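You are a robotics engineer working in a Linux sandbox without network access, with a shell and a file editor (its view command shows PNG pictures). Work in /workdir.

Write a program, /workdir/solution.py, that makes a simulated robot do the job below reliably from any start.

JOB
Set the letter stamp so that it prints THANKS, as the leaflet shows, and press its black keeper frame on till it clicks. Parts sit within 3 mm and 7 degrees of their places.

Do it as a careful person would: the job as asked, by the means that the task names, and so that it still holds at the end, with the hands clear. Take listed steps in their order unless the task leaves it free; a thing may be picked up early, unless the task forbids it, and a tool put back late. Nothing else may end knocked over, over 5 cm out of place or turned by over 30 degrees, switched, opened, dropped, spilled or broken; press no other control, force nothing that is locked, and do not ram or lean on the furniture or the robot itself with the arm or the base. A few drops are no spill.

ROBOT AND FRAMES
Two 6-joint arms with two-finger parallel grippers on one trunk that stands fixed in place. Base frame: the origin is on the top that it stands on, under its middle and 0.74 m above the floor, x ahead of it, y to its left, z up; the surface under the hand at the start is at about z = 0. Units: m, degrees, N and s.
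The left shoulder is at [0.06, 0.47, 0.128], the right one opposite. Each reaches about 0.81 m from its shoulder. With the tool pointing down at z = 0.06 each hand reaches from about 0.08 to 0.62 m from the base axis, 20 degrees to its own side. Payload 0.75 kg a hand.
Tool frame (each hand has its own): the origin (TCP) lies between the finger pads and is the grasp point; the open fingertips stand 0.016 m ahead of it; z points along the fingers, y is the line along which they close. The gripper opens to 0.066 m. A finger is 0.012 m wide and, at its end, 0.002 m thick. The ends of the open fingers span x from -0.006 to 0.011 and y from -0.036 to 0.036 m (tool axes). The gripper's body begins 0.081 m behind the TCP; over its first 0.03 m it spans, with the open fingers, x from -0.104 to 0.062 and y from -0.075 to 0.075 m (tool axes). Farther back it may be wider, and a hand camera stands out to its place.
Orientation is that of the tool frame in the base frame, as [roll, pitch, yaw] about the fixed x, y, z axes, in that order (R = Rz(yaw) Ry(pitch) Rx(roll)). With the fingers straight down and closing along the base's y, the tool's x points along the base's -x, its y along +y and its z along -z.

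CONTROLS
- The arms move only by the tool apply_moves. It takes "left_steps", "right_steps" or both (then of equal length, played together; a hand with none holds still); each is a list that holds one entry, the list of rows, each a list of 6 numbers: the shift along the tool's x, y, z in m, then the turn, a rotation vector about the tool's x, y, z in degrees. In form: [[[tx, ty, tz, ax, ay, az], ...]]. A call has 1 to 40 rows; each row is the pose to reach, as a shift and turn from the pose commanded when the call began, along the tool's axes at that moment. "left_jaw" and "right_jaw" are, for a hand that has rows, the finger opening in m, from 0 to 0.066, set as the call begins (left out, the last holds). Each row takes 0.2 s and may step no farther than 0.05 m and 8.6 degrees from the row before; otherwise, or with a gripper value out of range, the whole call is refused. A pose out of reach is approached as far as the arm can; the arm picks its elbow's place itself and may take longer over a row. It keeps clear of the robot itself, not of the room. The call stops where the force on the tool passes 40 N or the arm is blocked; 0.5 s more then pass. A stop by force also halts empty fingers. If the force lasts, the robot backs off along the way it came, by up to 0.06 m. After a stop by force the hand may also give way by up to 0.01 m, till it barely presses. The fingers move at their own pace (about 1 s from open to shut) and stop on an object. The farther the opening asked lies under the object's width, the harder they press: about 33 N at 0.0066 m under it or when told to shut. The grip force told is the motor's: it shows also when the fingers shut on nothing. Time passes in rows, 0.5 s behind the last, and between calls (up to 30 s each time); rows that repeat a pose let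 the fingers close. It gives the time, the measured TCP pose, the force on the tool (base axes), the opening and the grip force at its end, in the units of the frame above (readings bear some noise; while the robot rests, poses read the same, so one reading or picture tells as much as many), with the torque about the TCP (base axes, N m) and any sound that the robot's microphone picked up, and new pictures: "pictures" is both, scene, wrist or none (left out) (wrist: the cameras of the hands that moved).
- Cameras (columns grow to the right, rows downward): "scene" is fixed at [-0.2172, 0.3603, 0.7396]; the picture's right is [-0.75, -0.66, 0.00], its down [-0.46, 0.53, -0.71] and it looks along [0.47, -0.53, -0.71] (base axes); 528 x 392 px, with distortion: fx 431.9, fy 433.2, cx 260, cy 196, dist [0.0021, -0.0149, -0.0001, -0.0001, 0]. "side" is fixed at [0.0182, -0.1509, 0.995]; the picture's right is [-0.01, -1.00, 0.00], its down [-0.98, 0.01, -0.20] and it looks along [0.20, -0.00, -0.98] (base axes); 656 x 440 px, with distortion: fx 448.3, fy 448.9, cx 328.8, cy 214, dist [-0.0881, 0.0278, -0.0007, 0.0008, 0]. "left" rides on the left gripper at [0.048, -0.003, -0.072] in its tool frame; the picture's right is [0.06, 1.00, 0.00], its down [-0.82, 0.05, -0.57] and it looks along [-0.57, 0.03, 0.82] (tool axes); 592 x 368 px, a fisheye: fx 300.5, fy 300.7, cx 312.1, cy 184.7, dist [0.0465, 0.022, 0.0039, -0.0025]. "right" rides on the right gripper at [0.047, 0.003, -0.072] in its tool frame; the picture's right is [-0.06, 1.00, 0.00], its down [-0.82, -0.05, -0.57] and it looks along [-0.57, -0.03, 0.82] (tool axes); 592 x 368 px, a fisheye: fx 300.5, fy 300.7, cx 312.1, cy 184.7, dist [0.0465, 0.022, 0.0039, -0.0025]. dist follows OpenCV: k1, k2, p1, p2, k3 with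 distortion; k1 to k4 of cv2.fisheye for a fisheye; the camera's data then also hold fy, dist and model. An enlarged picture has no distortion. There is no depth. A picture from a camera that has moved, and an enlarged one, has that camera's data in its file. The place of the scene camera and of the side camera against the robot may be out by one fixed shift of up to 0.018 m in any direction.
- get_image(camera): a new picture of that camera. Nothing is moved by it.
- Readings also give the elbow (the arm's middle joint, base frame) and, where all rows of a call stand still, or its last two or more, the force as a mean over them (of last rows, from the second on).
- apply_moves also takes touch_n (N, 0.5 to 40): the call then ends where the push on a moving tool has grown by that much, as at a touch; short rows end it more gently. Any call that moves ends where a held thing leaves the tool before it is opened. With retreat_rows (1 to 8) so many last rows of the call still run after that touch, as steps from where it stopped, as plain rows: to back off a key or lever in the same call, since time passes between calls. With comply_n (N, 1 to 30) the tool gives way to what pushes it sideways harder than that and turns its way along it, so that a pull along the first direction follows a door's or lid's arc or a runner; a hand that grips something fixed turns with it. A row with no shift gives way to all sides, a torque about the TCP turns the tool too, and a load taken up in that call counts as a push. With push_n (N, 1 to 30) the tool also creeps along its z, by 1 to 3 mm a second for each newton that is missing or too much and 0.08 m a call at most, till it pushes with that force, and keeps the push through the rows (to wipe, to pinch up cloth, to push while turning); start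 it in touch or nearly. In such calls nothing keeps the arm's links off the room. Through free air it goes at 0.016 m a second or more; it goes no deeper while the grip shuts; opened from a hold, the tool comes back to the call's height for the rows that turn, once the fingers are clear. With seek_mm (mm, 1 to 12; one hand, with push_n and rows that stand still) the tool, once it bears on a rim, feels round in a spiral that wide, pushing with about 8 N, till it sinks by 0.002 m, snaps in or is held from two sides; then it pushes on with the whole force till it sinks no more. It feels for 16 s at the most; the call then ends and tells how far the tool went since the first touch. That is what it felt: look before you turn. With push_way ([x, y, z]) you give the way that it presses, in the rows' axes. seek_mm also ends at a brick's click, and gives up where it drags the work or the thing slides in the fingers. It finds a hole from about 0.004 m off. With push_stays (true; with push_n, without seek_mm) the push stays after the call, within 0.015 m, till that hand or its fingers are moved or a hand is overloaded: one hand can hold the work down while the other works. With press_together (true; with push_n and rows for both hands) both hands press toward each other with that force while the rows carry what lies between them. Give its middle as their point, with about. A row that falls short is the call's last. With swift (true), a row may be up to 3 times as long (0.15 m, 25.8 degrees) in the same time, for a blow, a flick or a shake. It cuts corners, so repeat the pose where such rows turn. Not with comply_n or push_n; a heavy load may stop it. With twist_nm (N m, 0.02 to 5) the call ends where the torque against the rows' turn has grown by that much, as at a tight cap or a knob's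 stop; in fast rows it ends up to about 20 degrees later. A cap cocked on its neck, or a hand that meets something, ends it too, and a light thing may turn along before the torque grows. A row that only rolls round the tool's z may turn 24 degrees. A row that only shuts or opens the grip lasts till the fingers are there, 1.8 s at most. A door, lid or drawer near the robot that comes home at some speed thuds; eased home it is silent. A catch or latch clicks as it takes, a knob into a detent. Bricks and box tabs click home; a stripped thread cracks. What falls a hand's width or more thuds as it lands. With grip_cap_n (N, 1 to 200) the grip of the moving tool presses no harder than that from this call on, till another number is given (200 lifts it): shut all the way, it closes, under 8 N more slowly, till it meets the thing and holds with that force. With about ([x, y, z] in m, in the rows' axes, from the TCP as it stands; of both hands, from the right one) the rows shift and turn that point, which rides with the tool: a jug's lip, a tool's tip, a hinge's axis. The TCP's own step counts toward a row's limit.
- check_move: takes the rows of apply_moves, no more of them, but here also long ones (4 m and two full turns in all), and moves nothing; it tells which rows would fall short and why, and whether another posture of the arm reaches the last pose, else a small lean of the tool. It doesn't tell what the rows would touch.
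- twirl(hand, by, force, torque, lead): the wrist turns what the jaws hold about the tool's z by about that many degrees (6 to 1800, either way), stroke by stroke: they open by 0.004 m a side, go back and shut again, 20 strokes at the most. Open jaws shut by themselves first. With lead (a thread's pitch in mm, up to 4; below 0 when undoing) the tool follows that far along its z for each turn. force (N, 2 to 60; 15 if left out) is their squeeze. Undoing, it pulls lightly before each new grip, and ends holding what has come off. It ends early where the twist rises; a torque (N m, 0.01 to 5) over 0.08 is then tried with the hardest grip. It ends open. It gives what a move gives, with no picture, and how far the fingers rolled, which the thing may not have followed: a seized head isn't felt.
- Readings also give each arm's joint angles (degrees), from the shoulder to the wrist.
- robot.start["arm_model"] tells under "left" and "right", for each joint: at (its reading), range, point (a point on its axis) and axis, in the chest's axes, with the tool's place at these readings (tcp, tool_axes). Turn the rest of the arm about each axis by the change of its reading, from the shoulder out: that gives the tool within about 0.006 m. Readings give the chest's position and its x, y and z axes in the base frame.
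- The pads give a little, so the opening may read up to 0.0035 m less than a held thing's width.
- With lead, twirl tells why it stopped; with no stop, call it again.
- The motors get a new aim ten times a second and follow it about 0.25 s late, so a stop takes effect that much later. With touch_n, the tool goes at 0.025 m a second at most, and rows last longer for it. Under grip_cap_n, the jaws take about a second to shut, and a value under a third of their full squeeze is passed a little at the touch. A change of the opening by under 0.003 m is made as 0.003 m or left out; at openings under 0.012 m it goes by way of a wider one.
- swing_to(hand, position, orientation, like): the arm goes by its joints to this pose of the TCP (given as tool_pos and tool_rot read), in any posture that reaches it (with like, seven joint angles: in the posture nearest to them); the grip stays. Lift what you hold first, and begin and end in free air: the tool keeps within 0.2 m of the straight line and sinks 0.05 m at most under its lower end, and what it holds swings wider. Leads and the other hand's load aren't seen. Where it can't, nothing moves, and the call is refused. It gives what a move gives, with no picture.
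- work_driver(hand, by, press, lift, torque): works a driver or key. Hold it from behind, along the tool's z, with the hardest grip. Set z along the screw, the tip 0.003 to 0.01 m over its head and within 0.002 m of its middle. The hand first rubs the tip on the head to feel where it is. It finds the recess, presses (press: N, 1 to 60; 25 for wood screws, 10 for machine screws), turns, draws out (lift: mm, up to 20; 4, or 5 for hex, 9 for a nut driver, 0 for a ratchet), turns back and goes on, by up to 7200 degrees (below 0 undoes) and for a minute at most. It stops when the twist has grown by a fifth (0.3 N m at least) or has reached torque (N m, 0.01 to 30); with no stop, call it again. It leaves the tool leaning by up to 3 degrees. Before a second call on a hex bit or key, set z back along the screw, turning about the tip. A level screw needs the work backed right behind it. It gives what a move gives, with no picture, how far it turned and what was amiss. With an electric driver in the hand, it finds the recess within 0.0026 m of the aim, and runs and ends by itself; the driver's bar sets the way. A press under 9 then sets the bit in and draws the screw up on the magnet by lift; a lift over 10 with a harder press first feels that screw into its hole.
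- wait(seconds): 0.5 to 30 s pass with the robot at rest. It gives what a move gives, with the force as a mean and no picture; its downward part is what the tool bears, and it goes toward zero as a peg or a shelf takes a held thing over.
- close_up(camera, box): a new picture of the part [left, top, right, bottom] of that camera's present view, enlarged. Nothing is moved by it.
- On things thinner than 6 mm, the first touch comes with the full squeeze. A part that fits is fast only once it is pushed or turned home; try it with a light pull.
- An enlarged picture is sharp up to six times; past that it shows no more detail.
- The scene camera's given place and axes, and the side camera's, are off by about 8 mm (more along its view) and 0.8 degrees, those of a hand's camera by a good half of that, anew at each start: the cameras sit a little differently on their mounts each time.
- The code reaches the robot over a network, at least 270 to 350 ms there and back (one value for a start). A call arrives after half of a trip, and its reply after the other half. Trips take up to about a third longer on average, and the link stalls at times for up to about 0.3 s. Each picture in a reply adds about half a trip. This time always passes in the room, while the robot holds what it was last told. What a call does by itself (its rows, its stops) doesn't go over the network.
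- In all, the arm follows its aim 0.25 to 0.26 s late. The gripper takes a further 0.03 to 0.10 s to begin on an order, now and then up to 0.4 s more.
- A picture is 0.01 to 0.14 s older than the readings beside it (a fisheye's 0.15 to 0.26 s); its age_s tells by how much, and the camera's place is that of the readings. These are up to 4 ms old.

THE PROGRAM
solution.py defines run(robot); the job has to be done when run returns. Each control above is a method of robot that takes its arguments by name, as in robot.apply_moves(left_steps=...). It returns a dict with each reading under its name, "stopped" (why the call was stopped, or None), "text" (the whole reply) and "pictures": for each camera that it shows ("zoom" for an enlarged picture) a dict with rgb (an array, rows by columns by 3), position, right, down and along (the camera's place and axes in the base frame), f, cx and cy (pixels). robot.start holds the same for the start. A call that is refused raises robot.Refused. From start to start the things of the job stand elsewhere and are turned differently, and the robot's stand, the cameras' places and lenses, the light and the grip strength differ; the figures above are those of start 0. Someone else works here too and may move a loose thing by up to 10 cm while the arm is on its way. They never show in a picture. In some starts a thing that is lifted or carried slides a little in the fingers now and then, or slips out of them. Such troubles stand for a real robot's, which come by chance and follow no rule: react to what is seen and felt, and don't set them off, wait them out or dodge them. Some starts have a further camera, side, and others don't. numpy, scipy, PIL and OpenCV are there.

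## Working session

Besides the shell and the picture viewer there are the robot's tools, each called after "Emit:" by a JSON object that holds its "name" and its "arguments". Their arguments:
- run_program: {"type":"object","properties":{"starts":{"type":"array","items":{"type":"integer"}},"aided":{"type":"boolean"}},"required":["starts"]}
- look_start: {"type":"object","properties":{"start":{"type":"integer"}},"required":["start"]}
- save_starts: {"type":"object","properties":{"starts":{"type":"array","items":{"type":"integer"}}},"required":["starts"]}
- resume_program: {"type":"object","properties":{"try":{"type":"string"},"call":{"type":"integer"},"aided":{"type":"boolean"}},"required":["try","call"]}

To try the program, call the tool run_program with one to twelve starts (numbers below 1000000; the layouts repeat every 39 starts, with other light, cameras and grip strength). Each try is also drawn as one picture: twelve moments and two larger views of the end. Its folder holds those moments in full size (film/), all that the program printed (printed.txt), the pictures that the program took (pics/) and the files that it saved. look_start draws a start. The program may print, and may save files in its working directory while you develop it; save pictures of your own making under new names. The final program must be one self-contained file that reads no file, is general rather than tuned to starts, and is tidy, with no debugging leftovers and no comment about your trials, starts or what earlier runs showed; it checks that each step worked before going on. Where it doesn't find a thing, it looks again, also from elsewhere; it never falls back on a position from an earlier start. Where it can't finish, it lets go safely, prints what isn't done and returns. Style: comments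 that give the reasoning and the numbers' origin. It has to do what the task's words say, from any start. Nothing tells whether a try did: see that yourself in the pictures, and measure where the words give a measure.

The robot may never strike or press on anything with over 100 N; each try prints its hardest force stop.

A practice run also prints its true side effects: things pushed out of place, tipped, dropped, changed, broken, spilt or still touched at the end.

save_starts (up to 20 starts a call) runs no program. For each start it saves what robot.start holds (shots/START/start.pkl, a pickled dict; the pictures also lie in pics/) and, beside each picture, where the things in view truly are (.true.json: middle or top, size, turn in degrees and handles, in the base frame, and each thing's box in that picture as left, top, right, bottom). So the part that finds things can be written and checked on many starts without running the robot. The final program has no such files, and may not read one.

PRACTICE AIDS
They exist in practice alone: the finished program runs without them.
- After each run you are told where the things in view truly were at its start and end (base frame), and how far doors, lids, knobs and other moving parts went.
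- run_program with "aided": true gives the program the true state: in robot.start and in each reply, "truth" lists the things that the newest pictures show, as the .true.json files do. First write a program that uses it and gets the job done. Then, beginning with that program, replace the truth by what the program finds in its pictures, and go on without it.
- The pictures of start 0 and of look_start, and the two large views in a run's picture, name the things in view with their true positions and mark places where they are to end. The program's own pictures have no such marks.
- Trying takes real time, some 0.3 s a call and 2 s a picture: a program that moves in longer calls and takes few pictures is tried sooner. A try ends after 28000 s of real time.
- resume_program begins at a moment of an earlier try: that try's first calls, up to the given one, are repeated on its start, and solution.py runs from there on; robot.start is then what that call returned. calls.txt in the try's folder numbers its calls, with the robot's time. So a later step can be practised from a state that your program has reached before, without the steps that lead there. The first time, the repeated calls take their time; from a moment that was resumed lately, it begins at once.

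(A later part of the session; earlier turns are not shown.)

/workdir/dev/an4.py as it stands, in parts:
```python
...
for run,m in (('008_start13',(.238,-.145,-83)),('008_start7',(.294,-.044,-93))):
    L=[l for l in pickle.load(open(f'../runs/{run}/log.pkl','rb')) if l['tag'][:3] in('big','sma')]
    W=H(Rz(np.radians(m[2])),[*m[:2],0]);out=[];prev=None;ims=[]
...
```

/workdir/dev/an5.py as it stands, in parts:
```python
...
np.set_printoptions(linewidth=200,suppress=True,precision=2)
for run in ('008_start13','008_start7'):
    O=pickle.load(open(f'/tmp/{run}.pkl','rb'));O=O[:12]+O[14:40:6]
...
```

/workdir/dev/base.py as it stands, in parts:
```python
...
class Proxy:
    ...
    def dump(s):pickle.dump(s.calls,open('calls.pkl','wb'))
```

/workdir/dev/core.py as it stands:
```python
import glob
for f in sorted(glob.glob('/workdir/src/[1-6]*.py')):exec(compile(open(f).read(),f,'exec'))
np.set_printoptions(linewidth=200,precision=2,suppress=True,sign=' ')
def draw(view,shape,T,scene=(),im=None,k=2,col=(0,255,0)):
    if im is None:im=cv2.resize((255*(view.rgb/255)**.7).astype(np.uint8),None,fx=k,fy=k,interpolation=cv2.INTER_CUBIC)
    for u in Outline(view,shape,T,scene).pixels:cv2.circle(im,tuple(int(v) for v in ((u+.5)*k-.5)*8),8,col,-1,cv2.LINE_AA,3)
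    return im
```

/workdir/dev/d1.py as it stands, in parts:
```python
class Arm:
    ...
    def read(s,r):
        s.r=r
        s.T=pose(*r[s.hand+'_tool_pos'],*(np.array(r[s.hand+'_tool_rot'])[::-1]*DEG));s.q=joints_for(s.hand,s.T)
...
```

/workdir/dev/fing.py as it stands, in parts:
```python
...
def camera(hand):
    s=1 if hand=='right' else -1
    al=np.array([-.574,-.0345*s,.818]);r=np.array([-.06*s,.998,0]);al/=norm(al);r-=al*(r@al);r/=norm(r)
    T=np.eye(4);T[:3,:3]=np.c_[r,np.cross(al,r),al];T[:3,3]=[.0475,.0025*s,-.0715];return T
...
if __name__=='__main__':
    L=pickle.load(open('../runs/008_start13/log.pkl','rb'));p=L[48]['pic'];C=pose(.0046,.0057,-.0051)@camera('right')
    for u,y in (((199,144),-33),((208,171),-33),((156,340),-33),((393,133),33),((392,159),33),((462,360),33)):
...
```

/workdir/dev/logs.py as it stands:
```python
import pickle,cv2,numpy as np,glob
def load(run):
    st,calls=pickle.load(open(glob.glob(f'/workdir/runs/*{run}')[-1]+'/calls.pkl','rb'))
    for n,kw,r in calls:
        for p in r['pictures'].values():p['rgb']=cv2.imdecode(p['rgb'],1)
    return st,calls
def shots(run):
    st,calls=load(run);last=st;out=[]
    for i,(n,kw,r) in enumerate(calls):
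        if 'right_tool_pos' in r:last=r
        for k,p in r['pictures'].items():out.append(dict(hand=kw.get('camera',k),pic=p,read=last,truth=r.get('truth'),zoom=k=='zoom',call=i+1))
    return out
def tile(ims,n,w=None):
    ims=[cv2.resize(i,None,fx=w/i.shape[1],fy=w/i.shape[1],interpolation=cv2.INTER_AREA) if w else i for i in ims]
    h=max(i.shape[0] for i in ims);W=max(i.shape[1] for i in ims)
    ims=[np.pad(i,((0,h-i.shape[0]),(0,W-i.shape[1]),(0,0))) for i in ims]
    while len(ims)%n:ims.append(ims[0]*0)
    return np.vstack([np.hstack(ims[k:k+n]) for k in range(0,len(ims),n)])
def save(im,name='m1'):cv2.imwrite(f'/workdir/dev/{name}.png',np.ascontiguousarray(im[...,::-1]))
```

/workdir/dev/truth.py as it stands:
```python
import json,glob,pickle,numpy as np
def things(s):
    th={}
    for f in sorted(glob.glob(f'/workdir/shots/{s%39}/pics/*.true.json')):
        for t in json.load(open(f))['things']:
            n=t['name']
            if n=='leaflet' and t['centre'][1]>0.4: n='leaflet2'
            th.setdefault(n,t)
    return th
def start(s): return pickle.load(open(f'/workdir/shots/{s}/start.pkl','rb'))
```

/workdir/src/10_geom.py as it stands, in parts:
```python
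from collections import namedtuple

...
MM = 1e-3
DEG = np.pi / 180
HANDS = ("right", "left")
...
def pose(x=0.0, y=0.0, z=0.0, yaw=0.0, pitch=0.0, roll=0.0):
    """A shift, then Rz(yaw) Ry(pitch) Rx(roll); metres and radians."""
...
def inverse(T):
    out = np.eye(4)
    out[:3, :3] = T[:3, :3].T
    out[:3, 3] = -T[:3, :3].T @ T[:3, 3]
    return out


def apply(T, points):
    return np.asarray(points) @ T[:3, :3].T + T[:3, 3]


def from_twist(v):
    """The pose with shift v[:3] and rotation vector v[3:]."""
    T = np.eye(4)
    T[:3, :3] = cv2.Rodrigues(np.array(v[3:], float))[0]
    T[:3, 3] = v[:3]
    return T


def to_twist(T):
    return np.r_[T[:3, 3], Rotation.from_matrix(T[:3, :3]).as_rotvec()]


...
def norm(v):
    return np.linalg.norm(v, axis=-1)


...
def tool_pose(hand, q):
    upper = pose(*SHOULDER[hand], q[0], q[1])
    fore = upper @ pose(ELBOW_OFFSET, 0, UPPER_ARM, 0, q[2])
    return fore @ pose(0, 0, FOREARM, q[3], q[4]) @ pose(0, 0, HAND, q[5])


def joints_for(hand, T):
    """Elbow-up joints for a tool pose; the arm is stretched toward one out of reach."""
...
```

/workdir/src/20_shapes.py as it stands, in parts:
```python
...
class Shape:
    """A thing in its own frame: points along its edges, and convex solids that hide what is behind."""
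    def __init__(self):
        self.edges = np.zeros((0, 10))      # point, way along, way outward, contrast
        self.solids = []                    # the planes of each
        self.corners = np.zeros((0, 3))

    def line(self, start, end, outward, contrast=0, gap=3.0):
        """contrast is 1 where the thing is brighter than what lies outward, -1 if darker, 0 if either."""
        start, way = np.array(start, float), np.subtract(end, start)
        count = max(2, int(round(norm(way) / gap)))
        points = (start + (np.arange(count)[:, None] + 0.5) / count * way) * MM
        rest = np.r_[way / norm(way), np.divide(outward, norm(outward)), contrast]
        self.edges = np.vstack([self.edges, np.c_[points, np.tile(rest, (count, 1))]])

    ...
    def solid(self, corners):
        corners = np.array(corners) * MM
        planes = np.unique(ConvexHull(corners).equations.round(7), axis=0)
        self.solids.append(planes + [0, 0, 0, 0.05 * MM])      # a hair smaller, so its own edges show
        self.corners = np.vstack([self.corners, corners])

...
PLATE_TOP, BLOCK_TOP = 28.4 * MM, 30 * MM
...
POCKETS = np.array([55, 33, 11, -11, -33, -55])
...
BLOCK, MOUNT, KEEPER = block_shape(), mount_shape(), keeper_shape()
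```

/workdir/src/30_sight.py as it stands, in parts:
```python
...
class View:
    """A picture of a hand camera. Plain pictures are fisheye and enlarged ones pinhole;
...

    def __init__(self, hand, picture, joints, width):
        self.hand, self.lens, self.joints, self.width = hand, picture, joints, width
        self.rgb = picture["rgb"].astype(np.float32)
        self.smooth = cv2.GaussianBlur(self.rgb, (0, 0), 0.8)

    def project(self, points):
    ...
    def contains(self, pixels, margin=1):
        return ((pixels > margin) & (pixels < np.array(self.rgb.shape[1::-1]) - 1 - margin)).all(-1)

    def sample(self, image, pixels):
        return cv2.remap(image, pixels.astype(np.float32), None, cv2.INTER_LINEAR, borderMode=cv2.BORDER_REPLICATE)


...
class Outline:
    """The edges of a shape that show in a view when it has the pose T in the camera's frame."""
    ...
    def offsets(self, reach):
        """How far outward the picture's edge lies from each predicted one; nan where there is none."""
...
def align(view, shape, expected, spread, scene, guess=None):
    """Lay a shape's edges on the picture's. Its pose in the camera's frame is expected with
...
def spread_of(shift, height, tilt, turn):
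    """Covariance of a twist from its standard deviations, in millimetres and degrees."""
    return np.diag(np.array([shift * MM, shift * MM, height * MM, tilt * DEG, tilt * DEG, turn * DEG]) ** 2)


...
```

View /workdir/dev/m1.png

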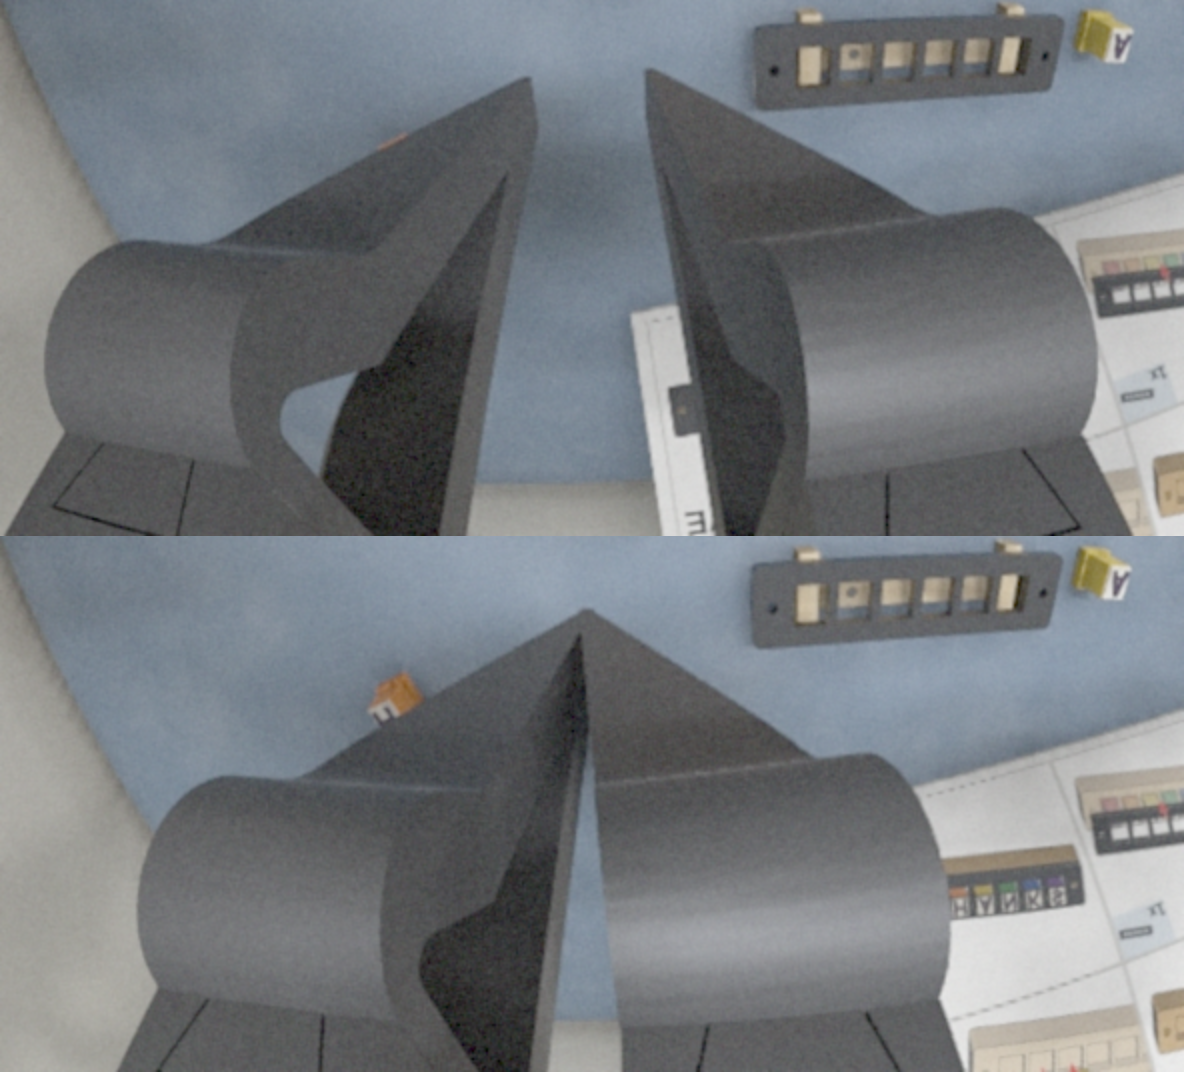

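```bash
cd /workdir; cat > dev/fing2.py <<'E'
from fing import *
import truth
from logs import shots
par0=dict(ax=7.5,ay=1.5,az=15.,bx=-3.5,by=0.,bz=15.,cx=12.,cy=31.,dx=-7.,dy=2.,ey=0.,ex=7.5,wz=0.,wx=0.)
def fingers(w,p):
    sh=Shape();h=w/MM/2;o=np.array([p['wx'],0,p['wz']])*(66-2*h)/66
    for s in(-1,1):
        f=lambda x,y,z:np.array([x,s*(h+y),z])+o
        A=f(p['ax'],p['ay'],p['az']);C=f(p['cx'],p['cy'],-30);B=f(p['bx'],p['by'],p['bz']);D=f(p['dx'],p['dy'],-45);E=f(p['ex'],p['ey'],p['az'])
        for a,b,u,v,out,n in((A,C,.03,.8,(1,s*.5,.5),14),(B,D,.03,.9,(-1,-s,0),14),(E,B,.15,.85,(0,-s,.5),6)):
            sh.line(a+(b-a)*u,a+(b-a)*v,out,-1,gap=norm((b-a)*(v-u))/n)
    return sh
V=[];G=[]
for run in('008_start13','008_start7'):
    for l in pickle.load(open(f'../runs/{run}/log.pkl','rb')):
        if 'jaw' in l['tag'] and l['w']>.01:V.append(View(l['hand'],l['pic'],None,l['w']));G.append(run)
for s in range(39):
    st=truth.start(s)
    for h in HANDS:V.append(View(h,st['pictures'][h],None,st[h+'_width']));G.append((s,h))
S0=np.diag(np.r_[[4*MM]*3,[.35*DEG]*3]**2)
def Sp(h):
    C=camera(h);A=np.eye(6);t=C[:3,3];A[:3,3:]=np.cross(np.eye(3),t).T*-1 if 0 else np.array([[0,-t[2],t[1]],[t[2],0,-t[0]],[-t[1],t[0],0]]);return A@S0@A.T
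par=dict(par0);keys=[k for k in par if k not in('az','bz','ex')]
for it in range(3):
    fits=[align(v,fingers(v.width,par),inverse(camera(v.hand)),Sp(v.hand),[]) for v in V]
    print('share',np.percentile([f.share for f in fits],[0,10,50,90]))
    use=[i for i,f in enumerate(fits) if f.share>(.45,.6,.6)[it]];groups=list(dict.fromkeys(G[i] for i in use));obs={}
    for i in use:
        sh=fingers(V[i].width,par);o=Outline(V[i],sh,fits[i].pose,[]);allp=V[i].project(apply(fits[i].pose,sh.edges[:,:3]));sel=np.where(V[i].contains(allp,4))[0]
        off=o.offsets(4);ok=np.isfinite(off);obs[i]=(sel[ok],(o.pixels+o.across*off[:,None])[ok],o.across[ok])
    x0=np.r_[[par[k] for k in keys],np.concatenate([to_twist(inverse(camera(V[i].hand))@inverse(fits[i].pose))/np.r_[[MM]*3,[DEG]*3] for i in [next(j for j in use if G[j]==g) for g in groups]])]
    def res(x):
        p=dict(par,**dict(zip(keys,x)));c=x[len(keys):].reshape(-1,6);r=[];shs={}
        for i in use:
            w=round(V[i].width,4)
            if w not in shs:shs[w]=fingers(w,p).edges[:,:3]
            sel,u,n=obs[i];T=inverse(camera(V[i].hand)@from_twist(c[groups.index(G[i])]*np.r_[[MM]*3,[DEG]*3]))
            e=((V[i].project(apply(T,shs[w][sel]))-u)*n).sum(1)/.5;r.append(np.sign(e)*np.sqrt(np.log1p(e*e)))
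        return np.concatenate(r+[(c/[4,4,4,.35,.35,.35]).ravel(),(x[:len(keys)]-[par0[k] for k in keys])/5])
    from scipy.sparse import lil_matrix
    n=[len(obs[i][0]) for i in use];sp=lil_matrix((sum(n)+len(x0),len(x0)),dtype=int);sp[:,:len(keys)]=1;a=0
    for i,k in zip(use,n):g=len(keys)+6*groups.index(G[i]);sp[a:a+k,g:g+6]=1;a+=k
    for j in range(len(x0)-len(keys)):sp[a+j,len(keys)+j]=1
    s=least_squares(res,x0,jac_sparsity=sp,x_scale='jac',max_nfev=25);par.update(zip(keys,s.x));c=s.x[len(keys):].reshape(-1,6)
    print(len(use),{k:round(float(v),2) for k,v in par.items()},'med',np.median(abs(s.fun[:a]))*.5);print(' cam mean',c.mean(0),'sd',c.std(0),'max',abs(c).max(0))
for g,cc in zip(groups,c):
    if g in('008_start13','008_start7',(13,'right'),(7,'right')):print(g,camera('right')[:3,:3]@cc[:3],cc[3:])
o=np.argsort([f.share for f in fits])
save(tile([draw(V[i],fingers(V[i].width,par),fits[i].pose,k=1) for i in [0,3,o[0],o[1],o[2],o[40]]],3))
E
cd dev; time python fing2.py
```

```text
share [ 0.21  0.38  0.56  0.66]
65 {'ax': 7.86, 'ay': 3.11, 'az': 15.0, 'bx': -2.96, 'by': -0.2, 'bz': 15.0, 'cx': 17.59, 'cy': 21.0, 'dx': -5.58, 'dy': 2.62, 'ey': -0.16, 'ex': 7.5, 'wz': -1.57, 'wx': 0.47} med 0.08993698771283447
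 cam mean [ 0.38  0.48 -0.59 -0.   -0.05  0.06] sd [ 2.96  2.2   4.52  0.3   0.15  0.25] max [  6.39   5.26  11.49   0.69   0.36   0.64]
share [ 0.44  0.57  0.68  0.69]
68 {'ax': 8.38, 'ay': 2.94, 'az': 15.0, 'bx': -2.81, 'by': -0.1, 'bz': 15.0, 'cx': 17.53, 'cy': 22.02, 'dx': -6.03, 'dy': 3.2, 'ey': -0.1, 'ex': 7.5, 'wz': -0.95, 'wx': 0.22} med 0.08556948902567876
 cam mean [ 0.26  0.47 -0.58 -0.   -0.04  0.09] sd [ 3.    2.25  4.52  0.27  0.16  0.25] max [  6.48   5.51  12.02   0.58   0.32   0.64]
share [ 0.47  0.59  0.68  0.69]
70 {'ax': 8.41, 'ay': 3.33, 'az': 15.0, 'bx': -2.82, 'by': -0.05, 'bz': 15.0, 'cx': 17.4, 'cy': 22.94, 'dx': -7.91, 'dy': 4.66, 'ey': -0.07, 'ex': 7.5, 'wz': -0.78, 'wx': -0.0} med 0.08715079837775497
 cam mean [ 0.31  0.56 -0.81 -0.01 -0.03  0.08] sd [ 3.06  2.4   4.48  0.26  0.15  0.25] max [  6.65   5.91  12.24   0.59   0.37   0.66]
008_start13 [ 4.89  6.96 -3.86] [-0.08 -0.26 -0.1 ]
(7, 'right') [ 1.16  0.89  2.88] [ 0.23 -0.08  0.01]
(13, 'right') [ 4.94  6.67 -3.74] [-0.11 -0.11 -0.06]
real	0m20.261s
user	0m21.719s
sys	0m1.417s
```

View /workdir/dev/m1.png

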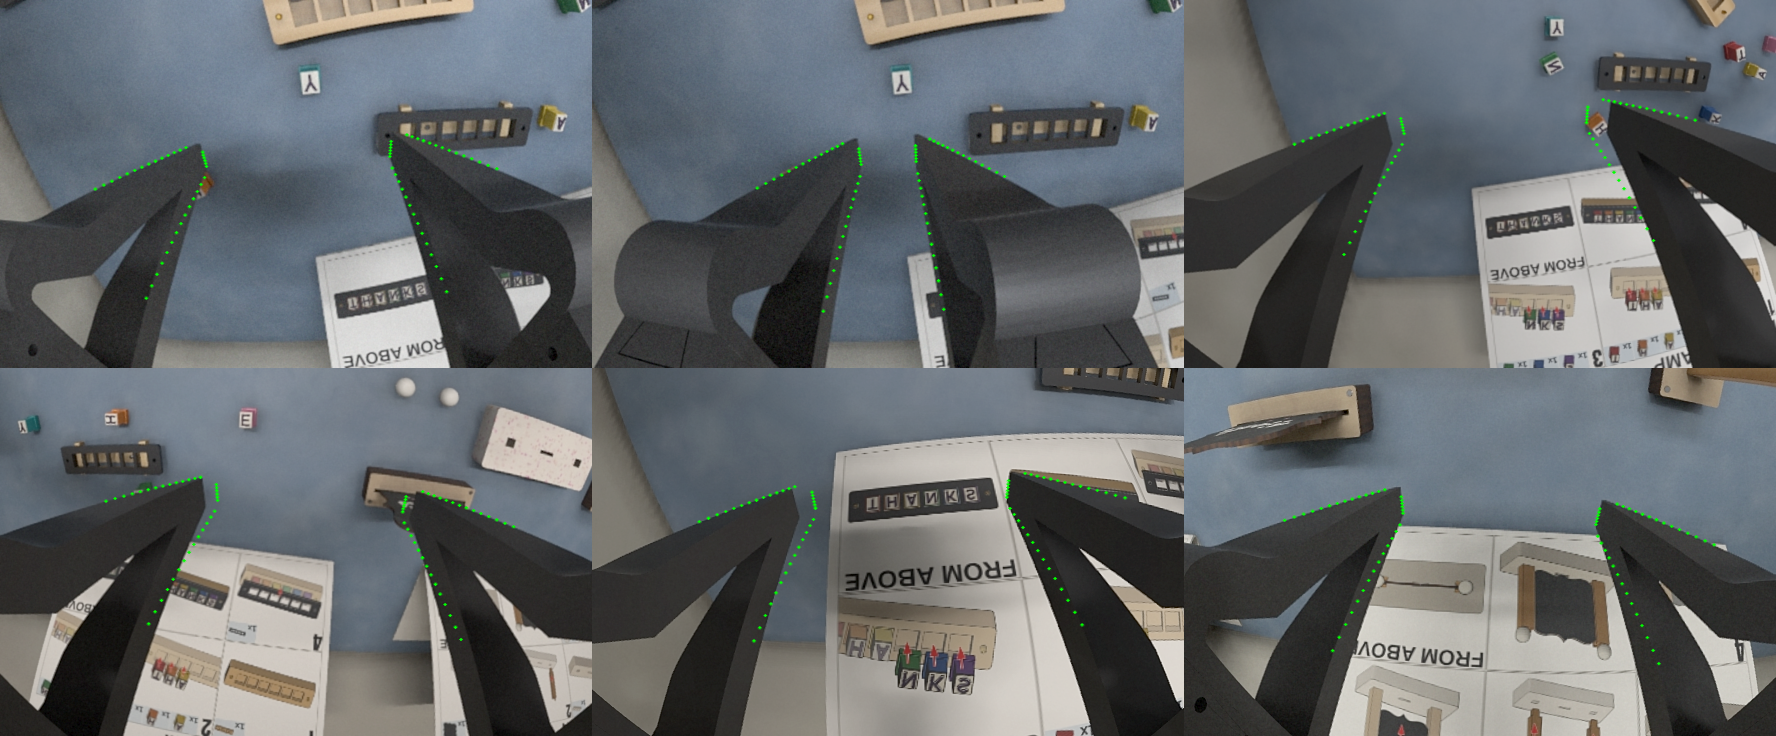

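```bash
cd /workdir/dev; sed -i 's/^par0=.*/par0=dict(ax=8.3,ay=3.,az=15.,bx=-2.8,by=0.,bz=15.,cx=17.5,cy=22.,dx=-14.,dy=2.,ey=0.,ex=7.5,wz=0.,wx=0.)/; s/off=o.offsets(4)/off=o.offsets((12,4,3,3)[it])/; s/for it in range(3)/for it in range(4)/; s/(.45,.6,.6)\[it\]/(.45,.6,.7,.7)[it]/; s/S0=np.diag(np.r_\[\[4\*MM\]\*3/S0=np.diag(np.r_[[5.5*MM]*3/; s/c\/\[4,4,4/c\/[4,4,6/' fing2.py; time python fing2.py
```

```text
share [ 0.66  0.78  0.87  0.93]
82 {'ax': 9.53, 'ay': 2.27, 'az': 15.0, 'bx': -0.31, 'by': 0.01, 'bz': 15.0, 'cx': 18.57, 'cy': 21.67, 'dx': -21.22, 'dy': 5.79, 'ey': 0.0, 'ex': 7.5, 'wz': -0.91, 'wx': 0.33} med 0.06807462190227481
 cam mean [ 0.    0.09 -0.53 -0.    0.05  0.06] sd [ 2.97  2.49  4.69  0.27  0.25  0.26] max [  6.8    6.29  12.85   0.55   0.72   1.02]
share [ 0.87  0.96  1.    1.  ]
82 {'ax': 9.56, 'ay': 2.24, 'az': 15.0, 'bx': -0.22, 'by': -0.01, 'bz': 15.0, 'cx': 18.71, 'cy': 21.27, 'dx': -21.94, 'dy': 6.04, 'ey': 0.02, 'ex': 7.5, 'wz': -0.44, 'wx': 0.16} med 0.06275727654202215
 cam mean [-0.01  0.07 -0.55 -0.01  0.06  0.06] sd [ 2.99  2.46  4.68  0.29  0.28  0.26] max [  6.83   6.23  12.89   0.59   0.79   1.07]
share [ 0.88  0.94  1.    1.  ]
82 {'ax': 9.56, 'ay': 2.24, 'az': 15.0, 'bx': -0.21, 'by': -0.02, 'bz': 15.0, 'cx': 18.7, 'cy': 21.29, 'dx': -21.95, 'dy': 6.05, 'ey': 0.03, 'ex': 7.5, 'wz': -0.49, 'wx': 0.16} med 0.06081721983335526
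 cam mean [-0.01  0.08 -0.54 -0.01  0.06  0.06] sd [ 2.99  2.46  4.68  0.29  0.28  0.26] max [  6.84   6.19  12.87   0.6    0.79   1.05]
share [ 0.88  0.94  1.    1.  ]
82 {'ax': 9.56, 'ay': 2.24, 'az': 15.0, 'bx': -0.21, 'by': -0.02, 'bz': 15.0, 'cx': 18.7, 'cy': 21.3, 'dx': -21.96, 'dy': 6.05, 'ey': 0.03, 'ex': 7.5, 'wz': -0.46, 'wx': 0.16} med 0.061281559882432696
 cam mean [-0.01  0.07 -0.54 -0.01  0.06  0.06] sd [ 2.99  2.47  4.68  0.29  0.28  0.26] max [  6.85   6.21  12.86   0.61   0.79   1.06]
008_start13 [ 5.62  6.83 -4.17] [ 0.02 -0.19 -0.  ]
(7, 'right') [ 1.9   1.08  2.66] [ 0.31 -0.19  0.04]
(13, 'right') [ 5.71  6.94 -3.99] [-0.08 -0.25  0.01]
real	0m24.766s
user	0m28.145s
sys	0m1.250s
```

View /workdir/dev/m1.png

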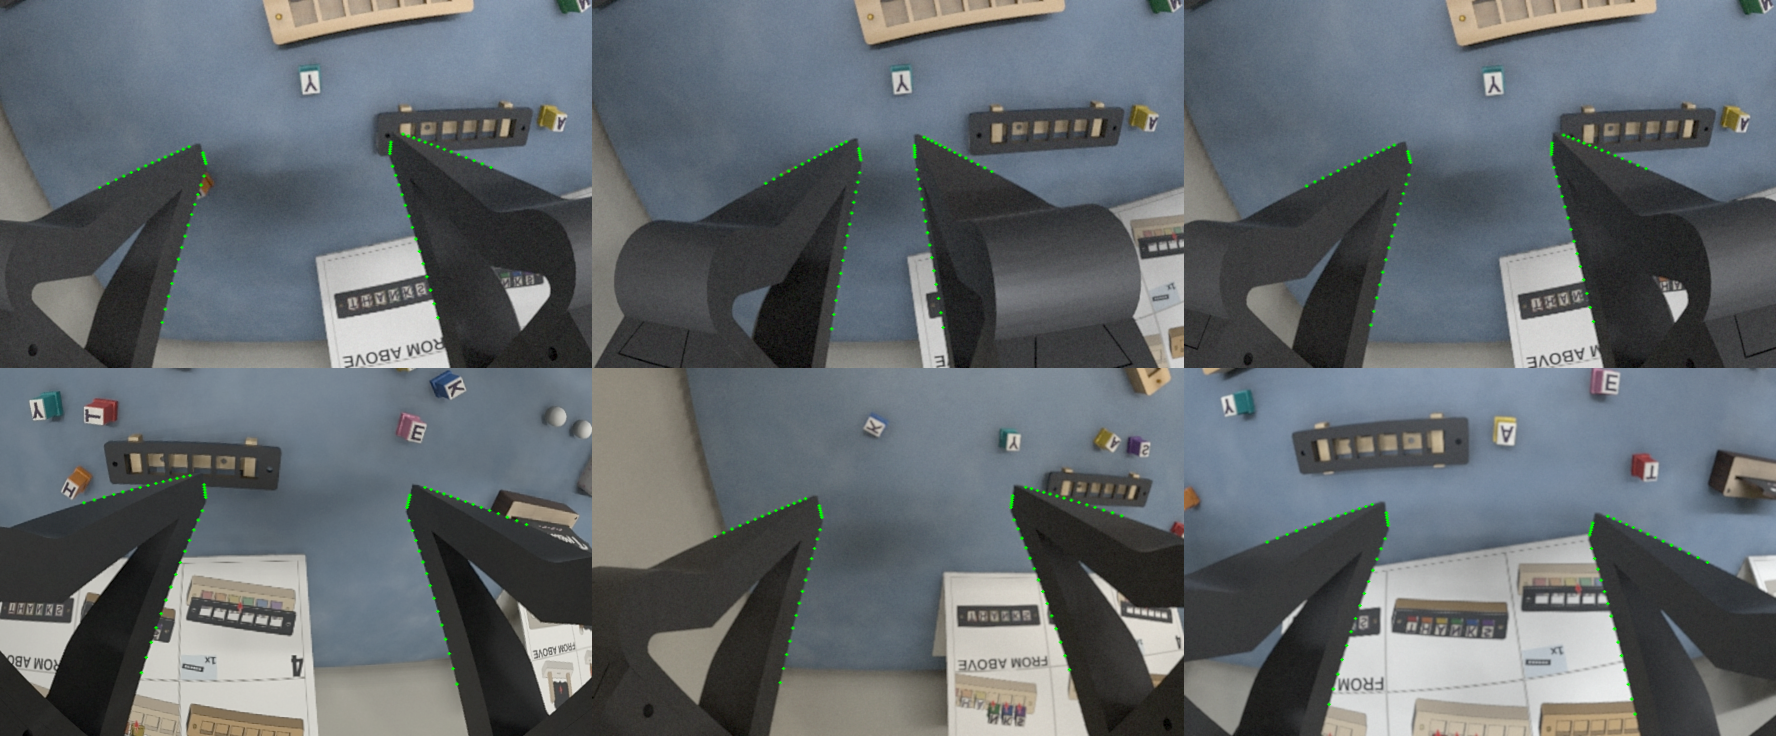

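```bash
cd /workdir; cat > dev/let.py <<'E'
from core import *
from logs import *
import pickle,truth
COL=dict(T='red',H='orange',A='yellow',N='green',K='blue',S='purple',E='pink',Y='teal')
def camT(p):
    U,_,V=np.linalg.svd(np.array([p['right'],p['down'],p['along']]).T);T=np.eye(4);T[:3,:3]=U@V;T[:3,3]=p['position'];return T
items=[]
for r in (2,5,35,37):
    for s in shots(f'011_start{r}'):
        if s['zoom']:items.append((r,s['pic']))
for run,r in(('008_start7',7),('006_start4',4)):
    for l in pickle.load(open(f'../runs/{run}/log.pkl','rb')):
        if l['pic']['rgb'].shape[0]==592 and any(c in l['tag'] for c in COL.values()):items.append((r,l['pic']))
out={};ov=[]
for r,p in items:
    v=View('right',p,None,0);C=camT(p);th=truth.things(r)
    g=cv2.morphologyEx(p['rgb'].min(2),cv2.MORPH_CLOSE,np.ones((25,25)));m=(g>(np.median(g)+g[150:560,180:420].max())/2).astype(np.uint8)
    n,lab,st,cen=cv2.connectedComponentsWithStats(m);ok=[i for i in range(1,n) if st[i,4]>2500]
    if not ok:continue
    i=min(ok,key=lambda i:norm(cen[i]-[296,380]));d=C[:3,:3]@np.r_[(cen[i]-[p['cx'],p['cy']])/p['f'],1];w=C[:3,3]+d*(.028-C[2,3])/d[2]
    L=min(COL,key=lambda L:norm(np.array(th[COL[L]+' letter block']['centre'][:2])-w[:2]) if COL[L]+' letter block' in th else 9);t=th[COL[L]+' letter block']
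    yaw=[t[k] for k in t if 'turn' in k or 'yaw' in k][0]
    f=align(v,BLOCK,inverse(C)@pose(w[0],w[1],0,yaw*DEG),spread_of(2,5,3,3),[])
    print(r,L,'share %.2f'%f.share,f.count,'view',np.degrees(np.arccos(abs((inverse(f.pose)[:3,3]-[0,0,.03])[2])/norm(inverse(f.pose)[:3,3]-[0,0,.03]))).round())
    if f.share>.5:
        X,Y=np.meshgrid(np.arange(-100,101)*1e-4,np.arange(120,-121,-1)*1e-4);im=v.sample(v.rgb,v.project(apply(f.pose,np.stack([X,Y,X*0+.0296],-1))))
        out.setdefault(L,[]).append((np.linalg.norm(inverse(f.pose)[:2,3]),im))
    if len(ov)<4 and r in(35,7):ov.append(draw(v,BLOCK,f.pose,k=1)[250:550,150:450] if r==35 else draw(v,BLOCK,f.pose,k=1))
best={L:min(x,key=lambda a:a[0])[1] for L,x in out.items()};pickle.dump(best,open('/tmp/letters.pkl','wb'))
ims=[]
for L,im in best.items():
    im=cv2.resize(np.clip(im*220/im.max(),0,255).astype(np.uint8),None,fx=1.5,fy=1.5)
    for k in range(-10,11,2):im[:,int(150.5+k*15)%301][::4]=(0,255,0);im[int(180.5+k*15)][::4]=(0,255,0)
    ims.append(im)
save(tile(ims+[cv2.resize(o,(301,301)) for o in ov[:3]],5))
E
cd dev; python let.py | tr '\n' ';'
```

```text
2 N share 1.00 70 view 3.0;2 Y share 0.78 64 view 4.0;2 K share 0.98 60 view 3.0;5 S share 0.75 57 view 2.0;5 Y share 0.95 60 view 5.0;5 H share 0.96 65 view 3.0;35 S share 0.84 69 view 4.0;35 Y share 0.83 59 view 4.0;37 A share 1.00 75 view 5.0;37 S share 0.87 53 view 2.0;37 Y share 0.90 63 view 0.0;7 T share 0.91 79 view 12.0;7 T share 0.96 85 view 39.0;4 H share 0.72 58 view 48.0;4 H share 0.90 78 view 54.0;4 H share 0.98 80 view 59.0;4 H share 0.78 64 view 4.0;4 Y share 0.14 4 view 26.0;4 Y share 1.00 87 view 55.0;4 Y share 0.96 79 view 59.0;4 Y share 0.73 60 view 4.0;4 K share 0.97 76 view 38.0;4 K share 0.90 78 view 55.0;4 K share 1.00 75 view 5.0;
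```

View /workdir/dev/m1.png

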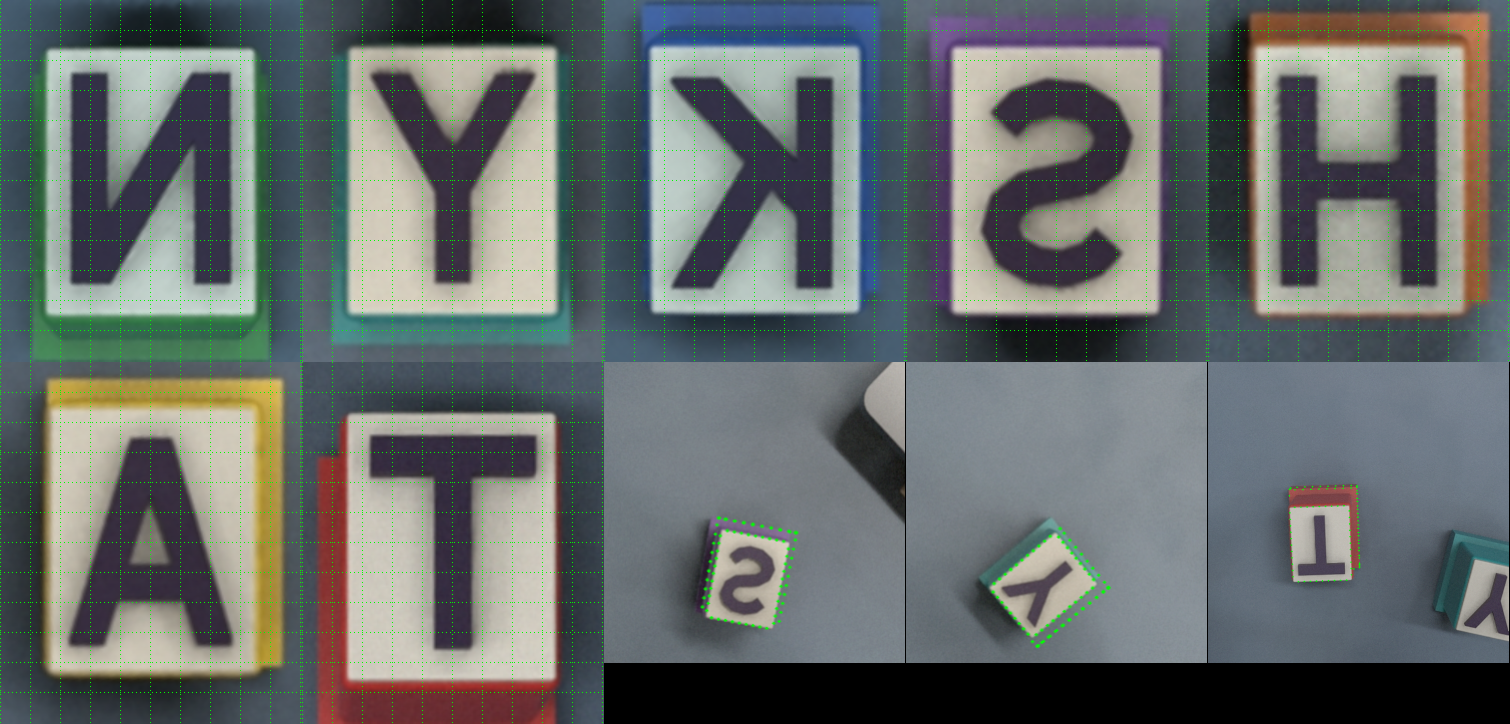

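```bash
cd /workdir; cat >> src/20_shapes.py <<'E'

# The letters as seen from above, that is mirrored: strokes 2.4 mm wide within 10.8 x 14 mm.
STROKES = {
    "T": [[(-5, 5.8), (5, 5.8)], [(0, 6), (0, -7)]],
    "H": [[(-4, 7), (-4, -7)], [(4, 7), (4, -7)], [(-4, 0), (4, 0)]],
    "A": [[(-4.2, -7), (0, 7), (4.2, -7)], [(-2.8, -2.8), (2.8, -2.8)]],
    "N": [[(-4.1, 7), (-4.1, -7), (4.1, 7), (4.1, -7)]],
    "K": [[(4, 7), (4, -7)], [(3, -0.5), (-4.2, 7)], [(1, 1.3), (-4.1, -7)]],
    "S": [[(-3, 4), (-1.6, 5.3), (0.2, 5.8), (2.4, 5.2), (3.8, 3), (3.2, 1.2), (1.7, 0.3), (-1.7, -0.3),
           (-3.2, -1.2), (-3.8, -3), (-2.4, -5.2), (-0.2, -5.8), (1.6, -5.3), (3, -4)]],
    "E": [[(-4.5, 5.8), (4, 5.8), (4, -5.8), (-4.5, -5.8)], [(4, 0), (-3, 0)]],
    "Y": [[(-4.1, 7), (0, -0.5), (4.1, 7)], [(0, 0), (0, -7)]],
}
WORD = "THANKS"               # in the leaflet's order; the first goes into the first of POCKETS
SAME_UPSIDE_DOWN = "HNS"


@lru_cache(maxsize=None)
def fingers_shape(opening):
    """Both fingers in the tool's frame at an opening in millimetres, as the hand cameras show them."""
    shape = Shape()
    for s in (-1, 1):
        def at(x, y, z):
            return np.array([x, s * (opening / 2 + y), z])
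        back, front = at(9.4, 2.2, 15.5), at(-0.3, 0, 15.5)
        shape.line(back, at(16.9, 17.5, -21), (1, 0.5 * s, 0.5), contrast=-1)
        shape.line(front, at(-19.8, 5.4, -39), (-1, -s, 0), contrast=-1, gap=4)
        shape.line(at(6.5, 0, 15.5), at(0.7, 0, 15.5), (0, -s, 0.5), contrast=-1, gap=1)
        shape.solid([at(x, y, 15.4) for x in (-0.2, 9.3) for y in (0.1, 2.1)]
                    + [at(x, y, -60) for x, y in ((-27, 7.6), (-27, 33), (24, 7.6), (24, 33))])
        shape.solid([at(x, y, z) for x, z in ((0, -30), (19, -29), (28, -37), (40, -70), (-27, -70)) for y in (5, 35)])
    return shape


def camera_in_tool(hand):
    """A hand camera's nominal pose in its tool's frame."""
    s = 1 if hand == "right" else -1
    along = np.array([-0.574, -0.0345 * s, 0.818])
    down = np.cross(along, [-0.06 * s, 0.998, 0])
    axes = np.array([np.cross(down, along), down, along])
    T = pose(47.5 * MM, 2.5 * s * MM, -71.5 * MM)
    T[:3, :3] = (axes / norm(axes)[:, None]).T
    return T


CAMERA = {hand: camera_in_tool(hand) for hand in HANDS}
E
sed -i 's/^from collections import namedtuple/from collections import namedtuple\nfrom functools import lru_cache/' src/10_geom.py
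cat > src/40_belief.py <<'E'


# ---------------------------------------------------------------- what the robot believes

class Belief:
    """A Kalman filter over each arm's joint errors, each hand camera's seat and each thing's pose.

    The hands truly lie degrees off their readings. Every sighting of a thing that stands level on
    the table tells how far, so the filter calibrates the arms while it tracks the things."""

    JOINT_ERROR = np.array([1, 1, 1, 3, 3, 3]) * DEG      # before any sighting; mostly in the wrist
    DRIFT = 0.12 * DEG                                    # its change over a radian of travel
    CAMERA_ERROR = spread_of(3, 5, 0.35, 0.35)
    TOO_SURPRISING = 40                                   # chi-square of 6 degrees of freedom

    def __init__(self):
        self.slots, self.things, self.joints, self.widths = {}, {}, {}, {}
        self.state, self.spread = np.zeros(0), np.zeros((0, 0))
        for hand in HANDS:
            self.restart(hand, np.diag(self.JOINT_ERROR ** 2))
            self.restart(hand + " camera", self.CAMERA_ERROR)

    def restart(self, name, spread):
        if name not in self.slots:
            self.slots[name] = slice(len(self.state), len(self.state) + 6)
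            self.state, self.spread = np.pad(self.state, (0, 6)), np.pad(self.spread, (0, 6))
        slot = self.slots[name]
        self.state[slot], self.spread[slot], self.spread[:, slot] = 0, 0, 0
        self.spread[slot, slot] = spread

    def loosen(self, name, spread):
        self.spread[self.slots[name], self.slots[name]] += spread

    def place(self, name, T, spread, carrier=None):
        """Put a thing at the pose T (base frame), from now on riding with a hand or another thing."""
        self.things[name] = (carrier, inverse(self.pose(carrier)) @ T)
        self.restart(name, spread)

    def carrier(self, name):
        return self.things[name][0]

    def moved(self, hand, joints, width):
        travel = abs(joints - self.joints.get(hand, joints)).sum()
        self.joints[hand], self.widths[hand] = joints, width
        known = np.diag(self.spread)[self.slots[hand]] < self.JOINT_ERROR ** 2
        self.loosen(hand, np.diag(known * (self.DRIFT ** 2 * travel + (0.02 * DEG) ** 2)))

    def joint_errors(self, hand):
        return self.state[self.slots[hand]]

    def pose(self, name, view=None, state=None):
        """The pose in the base frame of a hand's tool, a camera or a thing; now, or as in a view."""
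        if name is None:
            return np.eye(4)
        own = (self.state if state is None else state)[self.slots[name]]
        if name in HANDS:
            return tool_pose(name, (view.joints if view and view.hand == name else self.joints[name]) + own)
        hand = name.split()[0]
        carrier, seat = self.things.get(name) or (hand, CAMERA[hand])
        return self.pose(carrier, view, state) @ seat @ from_twist(own)

    def seen_from(self, view, name, state=None):
        return inverse(self.pose(view.hand + " camera", view, state)) @ self.pose(name, view, state)

    def slopes(self, view, name, state):
        """How a thing's pose in a view (a twist in its own frame) changes with the state."""
        back, slopes = inverse(self.seen_from(view, name, state)), np.zeros((6, len(state)))
        involved, link = {view.hand, view.hand + " camera"}, name
        while link is not None:
            involved.add(link)
            link = self.carrier(link) if link in self.things else None
        for link in involved:
            for k in range(len(state))[self.slots[link]]:
                nudged = state.copy()
                nudged[k] += 1e-6
                change = back @ self.seen_from(view, name, nudged)
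                slopes[:, k] = np.r_[change[:3, 3], change[2, 1], change[0, 2], change[1, 0]] / 1e-6
        return slopes

    def shape(self, name, view):
        if name in HANDS:
            return fingers_shape(round(view.width / MM, 1))
        return {"mount": MOUNT, "keeper": KEEPER}.get(name, BLOCK)

    def scene(self, view, name):
        """The fingers and the things near the named one, which may hide parts of it."""
        here = self.pose(name, view)[:3, 3]
        others = [n for n in self.things if n != name and name not in HANDS and norm(self.pose(n, view)[:3, 3] - here) < 0.15]
        return [(self.shape(n, view), self.seen_from(view, n)) for n in others + [view.hand] if n != name]

    def fit(self, view, name, guess=None):
        """Fit a thing (or, by a hand's name, its fingers) in a view; guess is a pose in the base frame."""
        slopes = self.slopes(view, name, self.state)
        if guess is not None:
            guess = inverse(self.pose(view.hand + " camera", view)) @ guess
        return align(view, self.shape(name, view), self.seen_from(view, name), slopes @ self.spread @ slopes.T,
                     self.scene(view, name), guess)

    def absorb(self, view, name, fit):
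        state, unit = self.state, np.eye(len(self.state))
        for _ in range(3):      # relinearised, as the first corrections are several degrees
            slopes = self.slopes(view, name, state)
            miss = to_twist(inverse(fit.pose) @ self.seen_from(view, name, state)) - slopes @ (state - self.state)
            spread = np.linalg.solve(unit + self.spread @ slopes.T @ fit.information @ slopes, self.spread)
            state = self.state + spread @ slopes.T @ (fit.pull - fit.information @ miss)
        self.state, self.spread = state, (spread + spread.T) / 2

    def observe(self, view, name, guess=None, least=0.6):
        """Fit a thing in a view and, if at least that share of its edges agrees, believe it."""
        fit = self.fit(view, name, guess)
        if fit is None or fit.share < least or fit.surprise > self.TOO_SURPRISING:
            return False
        self.absorb(view, name, fit)
        return True
E
cat > src/50_search.py <<'E'


# ---------------------------------------------------------------- searching pictures from above

class Plan:
    """A level grid in the base frame; rows run along y and columns along x."""

    def __init__(self, low, high, cell):
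        self.low, self.cell = np.array(low, float), cell
        self.grid = np.stack(np.meshgrid(*(np.arange(a, b, cell) for a, b in zip(low, high))), -1)

    def index(self, places):
        cells = np.rint((np.asarray(places)[..., :2] - self.low) / self.cell).astype(int)
        return np.clip(cells[..., 1], 0, self.grid.shape[0] - 1), np.clip(cells[..., 0], 0, self.grid.shape[1] - 1)

    def look(self, belief, view, z):
        """A view laid on the plane at height z, and how steeply (a cosine, 0 if unseen) it sees each cell."""
        camera = belief.pose(view.hand + " camera", view)
        points = apply(inverse(camera), np.dstack([self.grid, np.full(self.grid.shape[:2], z)]))
        pixels = view.project(points)
        steepness = (camera[2, 3] - z) / norm(points) * view.contains(pixels) * (points[..., 2] > 0.01)
        return view.sample(view.smooth, pixels), steepness * (view.sample(hand_cover(belief, view), pixels) < 0.01)


def hand_cover(belief, view):
    """The part of a picture that the fingers and what they hold cover."""
    cover = np.zeros(view.rgb.shape[:2], np.float32)
    for name in [view.hand] + view.held:
        T = belief.seen_from(view, name)
        for corners in belief.shape(name, view).corners:
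            # The lens bends straight edges, so each solid is drawn from a mesh of small triangles.
            for triangle in ConvexHull(corners).simplices:
                pixels = view.project(apply(T, MESH @ corners[triangle]))
                cv2.fillPoly(cover, [np.rint(np.clip(pixels, -3000, 3000)).astype(np.int32)], 1)
    return cv2.dilate(cover, np.ones((7, 7)))


MESH = np.vstack([np.linspace(a, b, 8) for a, b in zip(np.eye(3), np.roll(np.eye(3), 1, 0))])


def peaks(score, apart, least, most):
    """Rows and columns of a map's highest local peaks."""
    found = np.argwhere((score >= cv2.dilate(score, np.ones((apart, apart)))) & (score > least))
    return found[np.argsort(-score[tuple(found.T)])[:most]]


def letter_bank():
    """Every letter's face at every 5 degrees and a pixel a millimetre, ready for normalised correlation."""
    faces, masks, labels = [], [], []
    for letter, strokes in STROKES.items():
        ink = np.zeros((250, 250), np.uint8)
        cv2.polylines(ink, [np.rint(np.array(s) * 10 + 125).astype(np.int32) for s in strokes], False, 1, 24)
        face, mask = np.full((250, 250), 0.3, np.float32), np.zeros((250, 250), np.float32)
        face[35:215, 55:195], mask[25:225, 45:205] = 1, 1
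        face[55:195, 71:179] -= 0.8 * ink[55:195, 71:179]
        face = cv2.GaussianBlur(face, (0, 0), 8)
        for degrees in range(0, 360, 5):
            turn = cv2.getRotationMatrix2D((124.5, 124.5), -degrees, 1)
            small, inside = (cv2.resize(cv2.warpAffine(image, turn, (250, 250)), (25, 25), interpolation=cv2.INTER_AREA).ravel()
                             for image in (face, mask))
            inside = inside > 0.5
            small = (small - small[inside].mean()) * inside
            faces.append(small / norm(small))
            masks.append(inside)
            labels.append((letter, degrees * DEG))
    return np.array(faces), np.array(masks[:72], np.float32), labels


FACES, FACE_MASKS, FACE_LABELS = letter_bank()


def find_letters(belief, view):
    """The upright blocks in a view, as (likeness, letter, pose in the base frame), best first."""
    camera = belief.pose(view.hand + " camera", view)
    height = camera[2, 3] - PLATE_TOP
    plan = Plan(camera[:2, 3] - 1.2 * height, camera[:2, 3] + 1.2 * height, MM)
    image, steepness = plan.look(belief, view, (PLATE_TOP + BLOCK_TOP) / 2)
    white = image.min(2)
    usable = cv2.erode((steepness > 0.62).astype(np.uint8), np.ones((17, 17)), borderValue=0)
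    usable[:16], usable[-16:], usable[:, :16], usable[:, -16:] = 0, 0, 0, 0
    plates = cv2.morphologyEx(white, cv2.MORPH_CLOSE, np.ones((5, 5)))
    blobs = (cv2.GaussianBlur(plates, (0, 0), 5) - cv2.GaussianBlur(plates, (0, 0), 12)) * usable
    found = []
    for row, column in peaks(blobs, 15, 3, 40):
        patches = np.lib.stride_tricks.sliding_window_view(white[row - 16:row + 17, column - 16:column + 17], (25, 25))
        patches = patches.reshape(81, -1)
        variance = patches ** 2 @ FACE_MASKS.T - (patches @ FACE_MASKS.T) ** 2 / FACE_MASKS.sum(1)
        likeness = patches @ FACES.T / np.tile(np.sqrt(np.maximum(variance, 1)), len(STROKES))
        shift, face = np.unravel_index(likeness.argmax(), likeness.shape)
        letter, yaw = FACE_LABELS[face]
        found.append((likeness.max(), letter, pose(*plan.grid[row + shift // 9 - 4, column + shift % 9 - 4], 0, yaw)))
    return sorted((f for f in found if f[0] > LETTER_LIKENESS), key=lambda f: -f[0])


LETTER_LIKENESS = 0.5
E
python - <<'E'
import re
p='/workdir/src/20_shapes.py';s=open(p).read()
s=s.replace("self.corners = np.zeros((0, 3))","self.corners = []                   # and its corners").replace("self.corners = np.vstack([self.corners, corners])","self.corners.append(corners)")
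open(p,'w').write(s)
p='/workdir/src/30_sight.py';s=open(p).read()
s=s.replace("def __init__(self, hand, picture, joints, width):\n        self.hand, self.lens, self.joints, self.width = hand, picture, joints, width","def __init__(self, hand, picture, joints, width, held=()):\n        self.hand, self.lens, self.joints, self.width, self.held = hand, picture, joints, width, list(held)")
open(p,'w').write(s)
E
cat > dev/sv.py <<'E'
from core import *
from logs import *
import truth,time,sys
COL=dict(T='red',H='orange',A='yellow',N='green',K='blue',S='purple',E='pink',Y='teal')
def true_of(r):
    th=truth.things(r);o={L:th.get(c+' letter block') for L,c in COL.items()};o['mount']=th.get('maple stamp mount');o['keeper']=th.get('black keeper frame')
    return {k:np.r_[t['centre'][:2],[t[a] for a in t if 'turn' in a or 'yaw' in a][0]] for k,t in o.items() if t}
def rd(r,h):return joints_for(h,pose(*r[h+'_tool_pos'],*(np.array(r[h+'_tool_rot'])[::-1]*DEG))),r[h+'_width']
def views(run,B):
    for s in shots(run):
        for h in HANDS:B.moved(h,*rd(s['read'],h))
        yield View(s['hand'],s['pic'],*rd(s['read'],s['hand']))
if __name__=='__main__':
  for r in (2,5,35,37):
    B=Belief();tr=true_of(r);ims=[];print('start',r)
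    for i,v in zip(range(7),views(f'011_start{r}',B)):
        t=time.time();ok=B.observe(v,v.hand);F=find_letters(B,v);line=[]
        for sc,L,T in F:
            e=norm(T[:2,3]-tr[L][:2])*1e3;s=''
            if sc>.72:
                if L not in B.things:B.place(L,T,spread_of(30,.1,.1,10))
                f=B.fit(v,L,T);s='/%.2f,%.0f'%(f.share,f.surprise) if f else '/none'
                if f and f.share>.6 and f.surprise<40:B.absorb(v,L,f)
            line.append('%s %.2f (%.0f)%s'%(L,sc,e,s))
        print(' ',v.hand[0],ok,'%.1fs'%(time.time()-t),' '.join(line[:8]))
        im=v.rgb.astype(np.uint8);im[hand_cover(B,v)>0,1]+=60;ims.append(im)
    for h in HANDS:print(h,B.joint_errors(h)/DEG,np.sqrt(np.diag(B.spread))[B.slots[h]]/DEG)
    print(' '.join('%s %s'%(L,((B.pose(L)[:2,3]-tr[L][:2])*1e3).round().astype(int)) for L in B.things))
  save(tile([ims[1],ims[4]],2))
E
cd dev; python sv.py
```

```text
start 2Traceback (most recent call last):
  File "/workdir/dev/sv.py", line 19, in <module>
    e=norm(T[:2,3]-tr[L][:2])*1e3;s=''
                   ~~^^^
KeyError: 'E'
```

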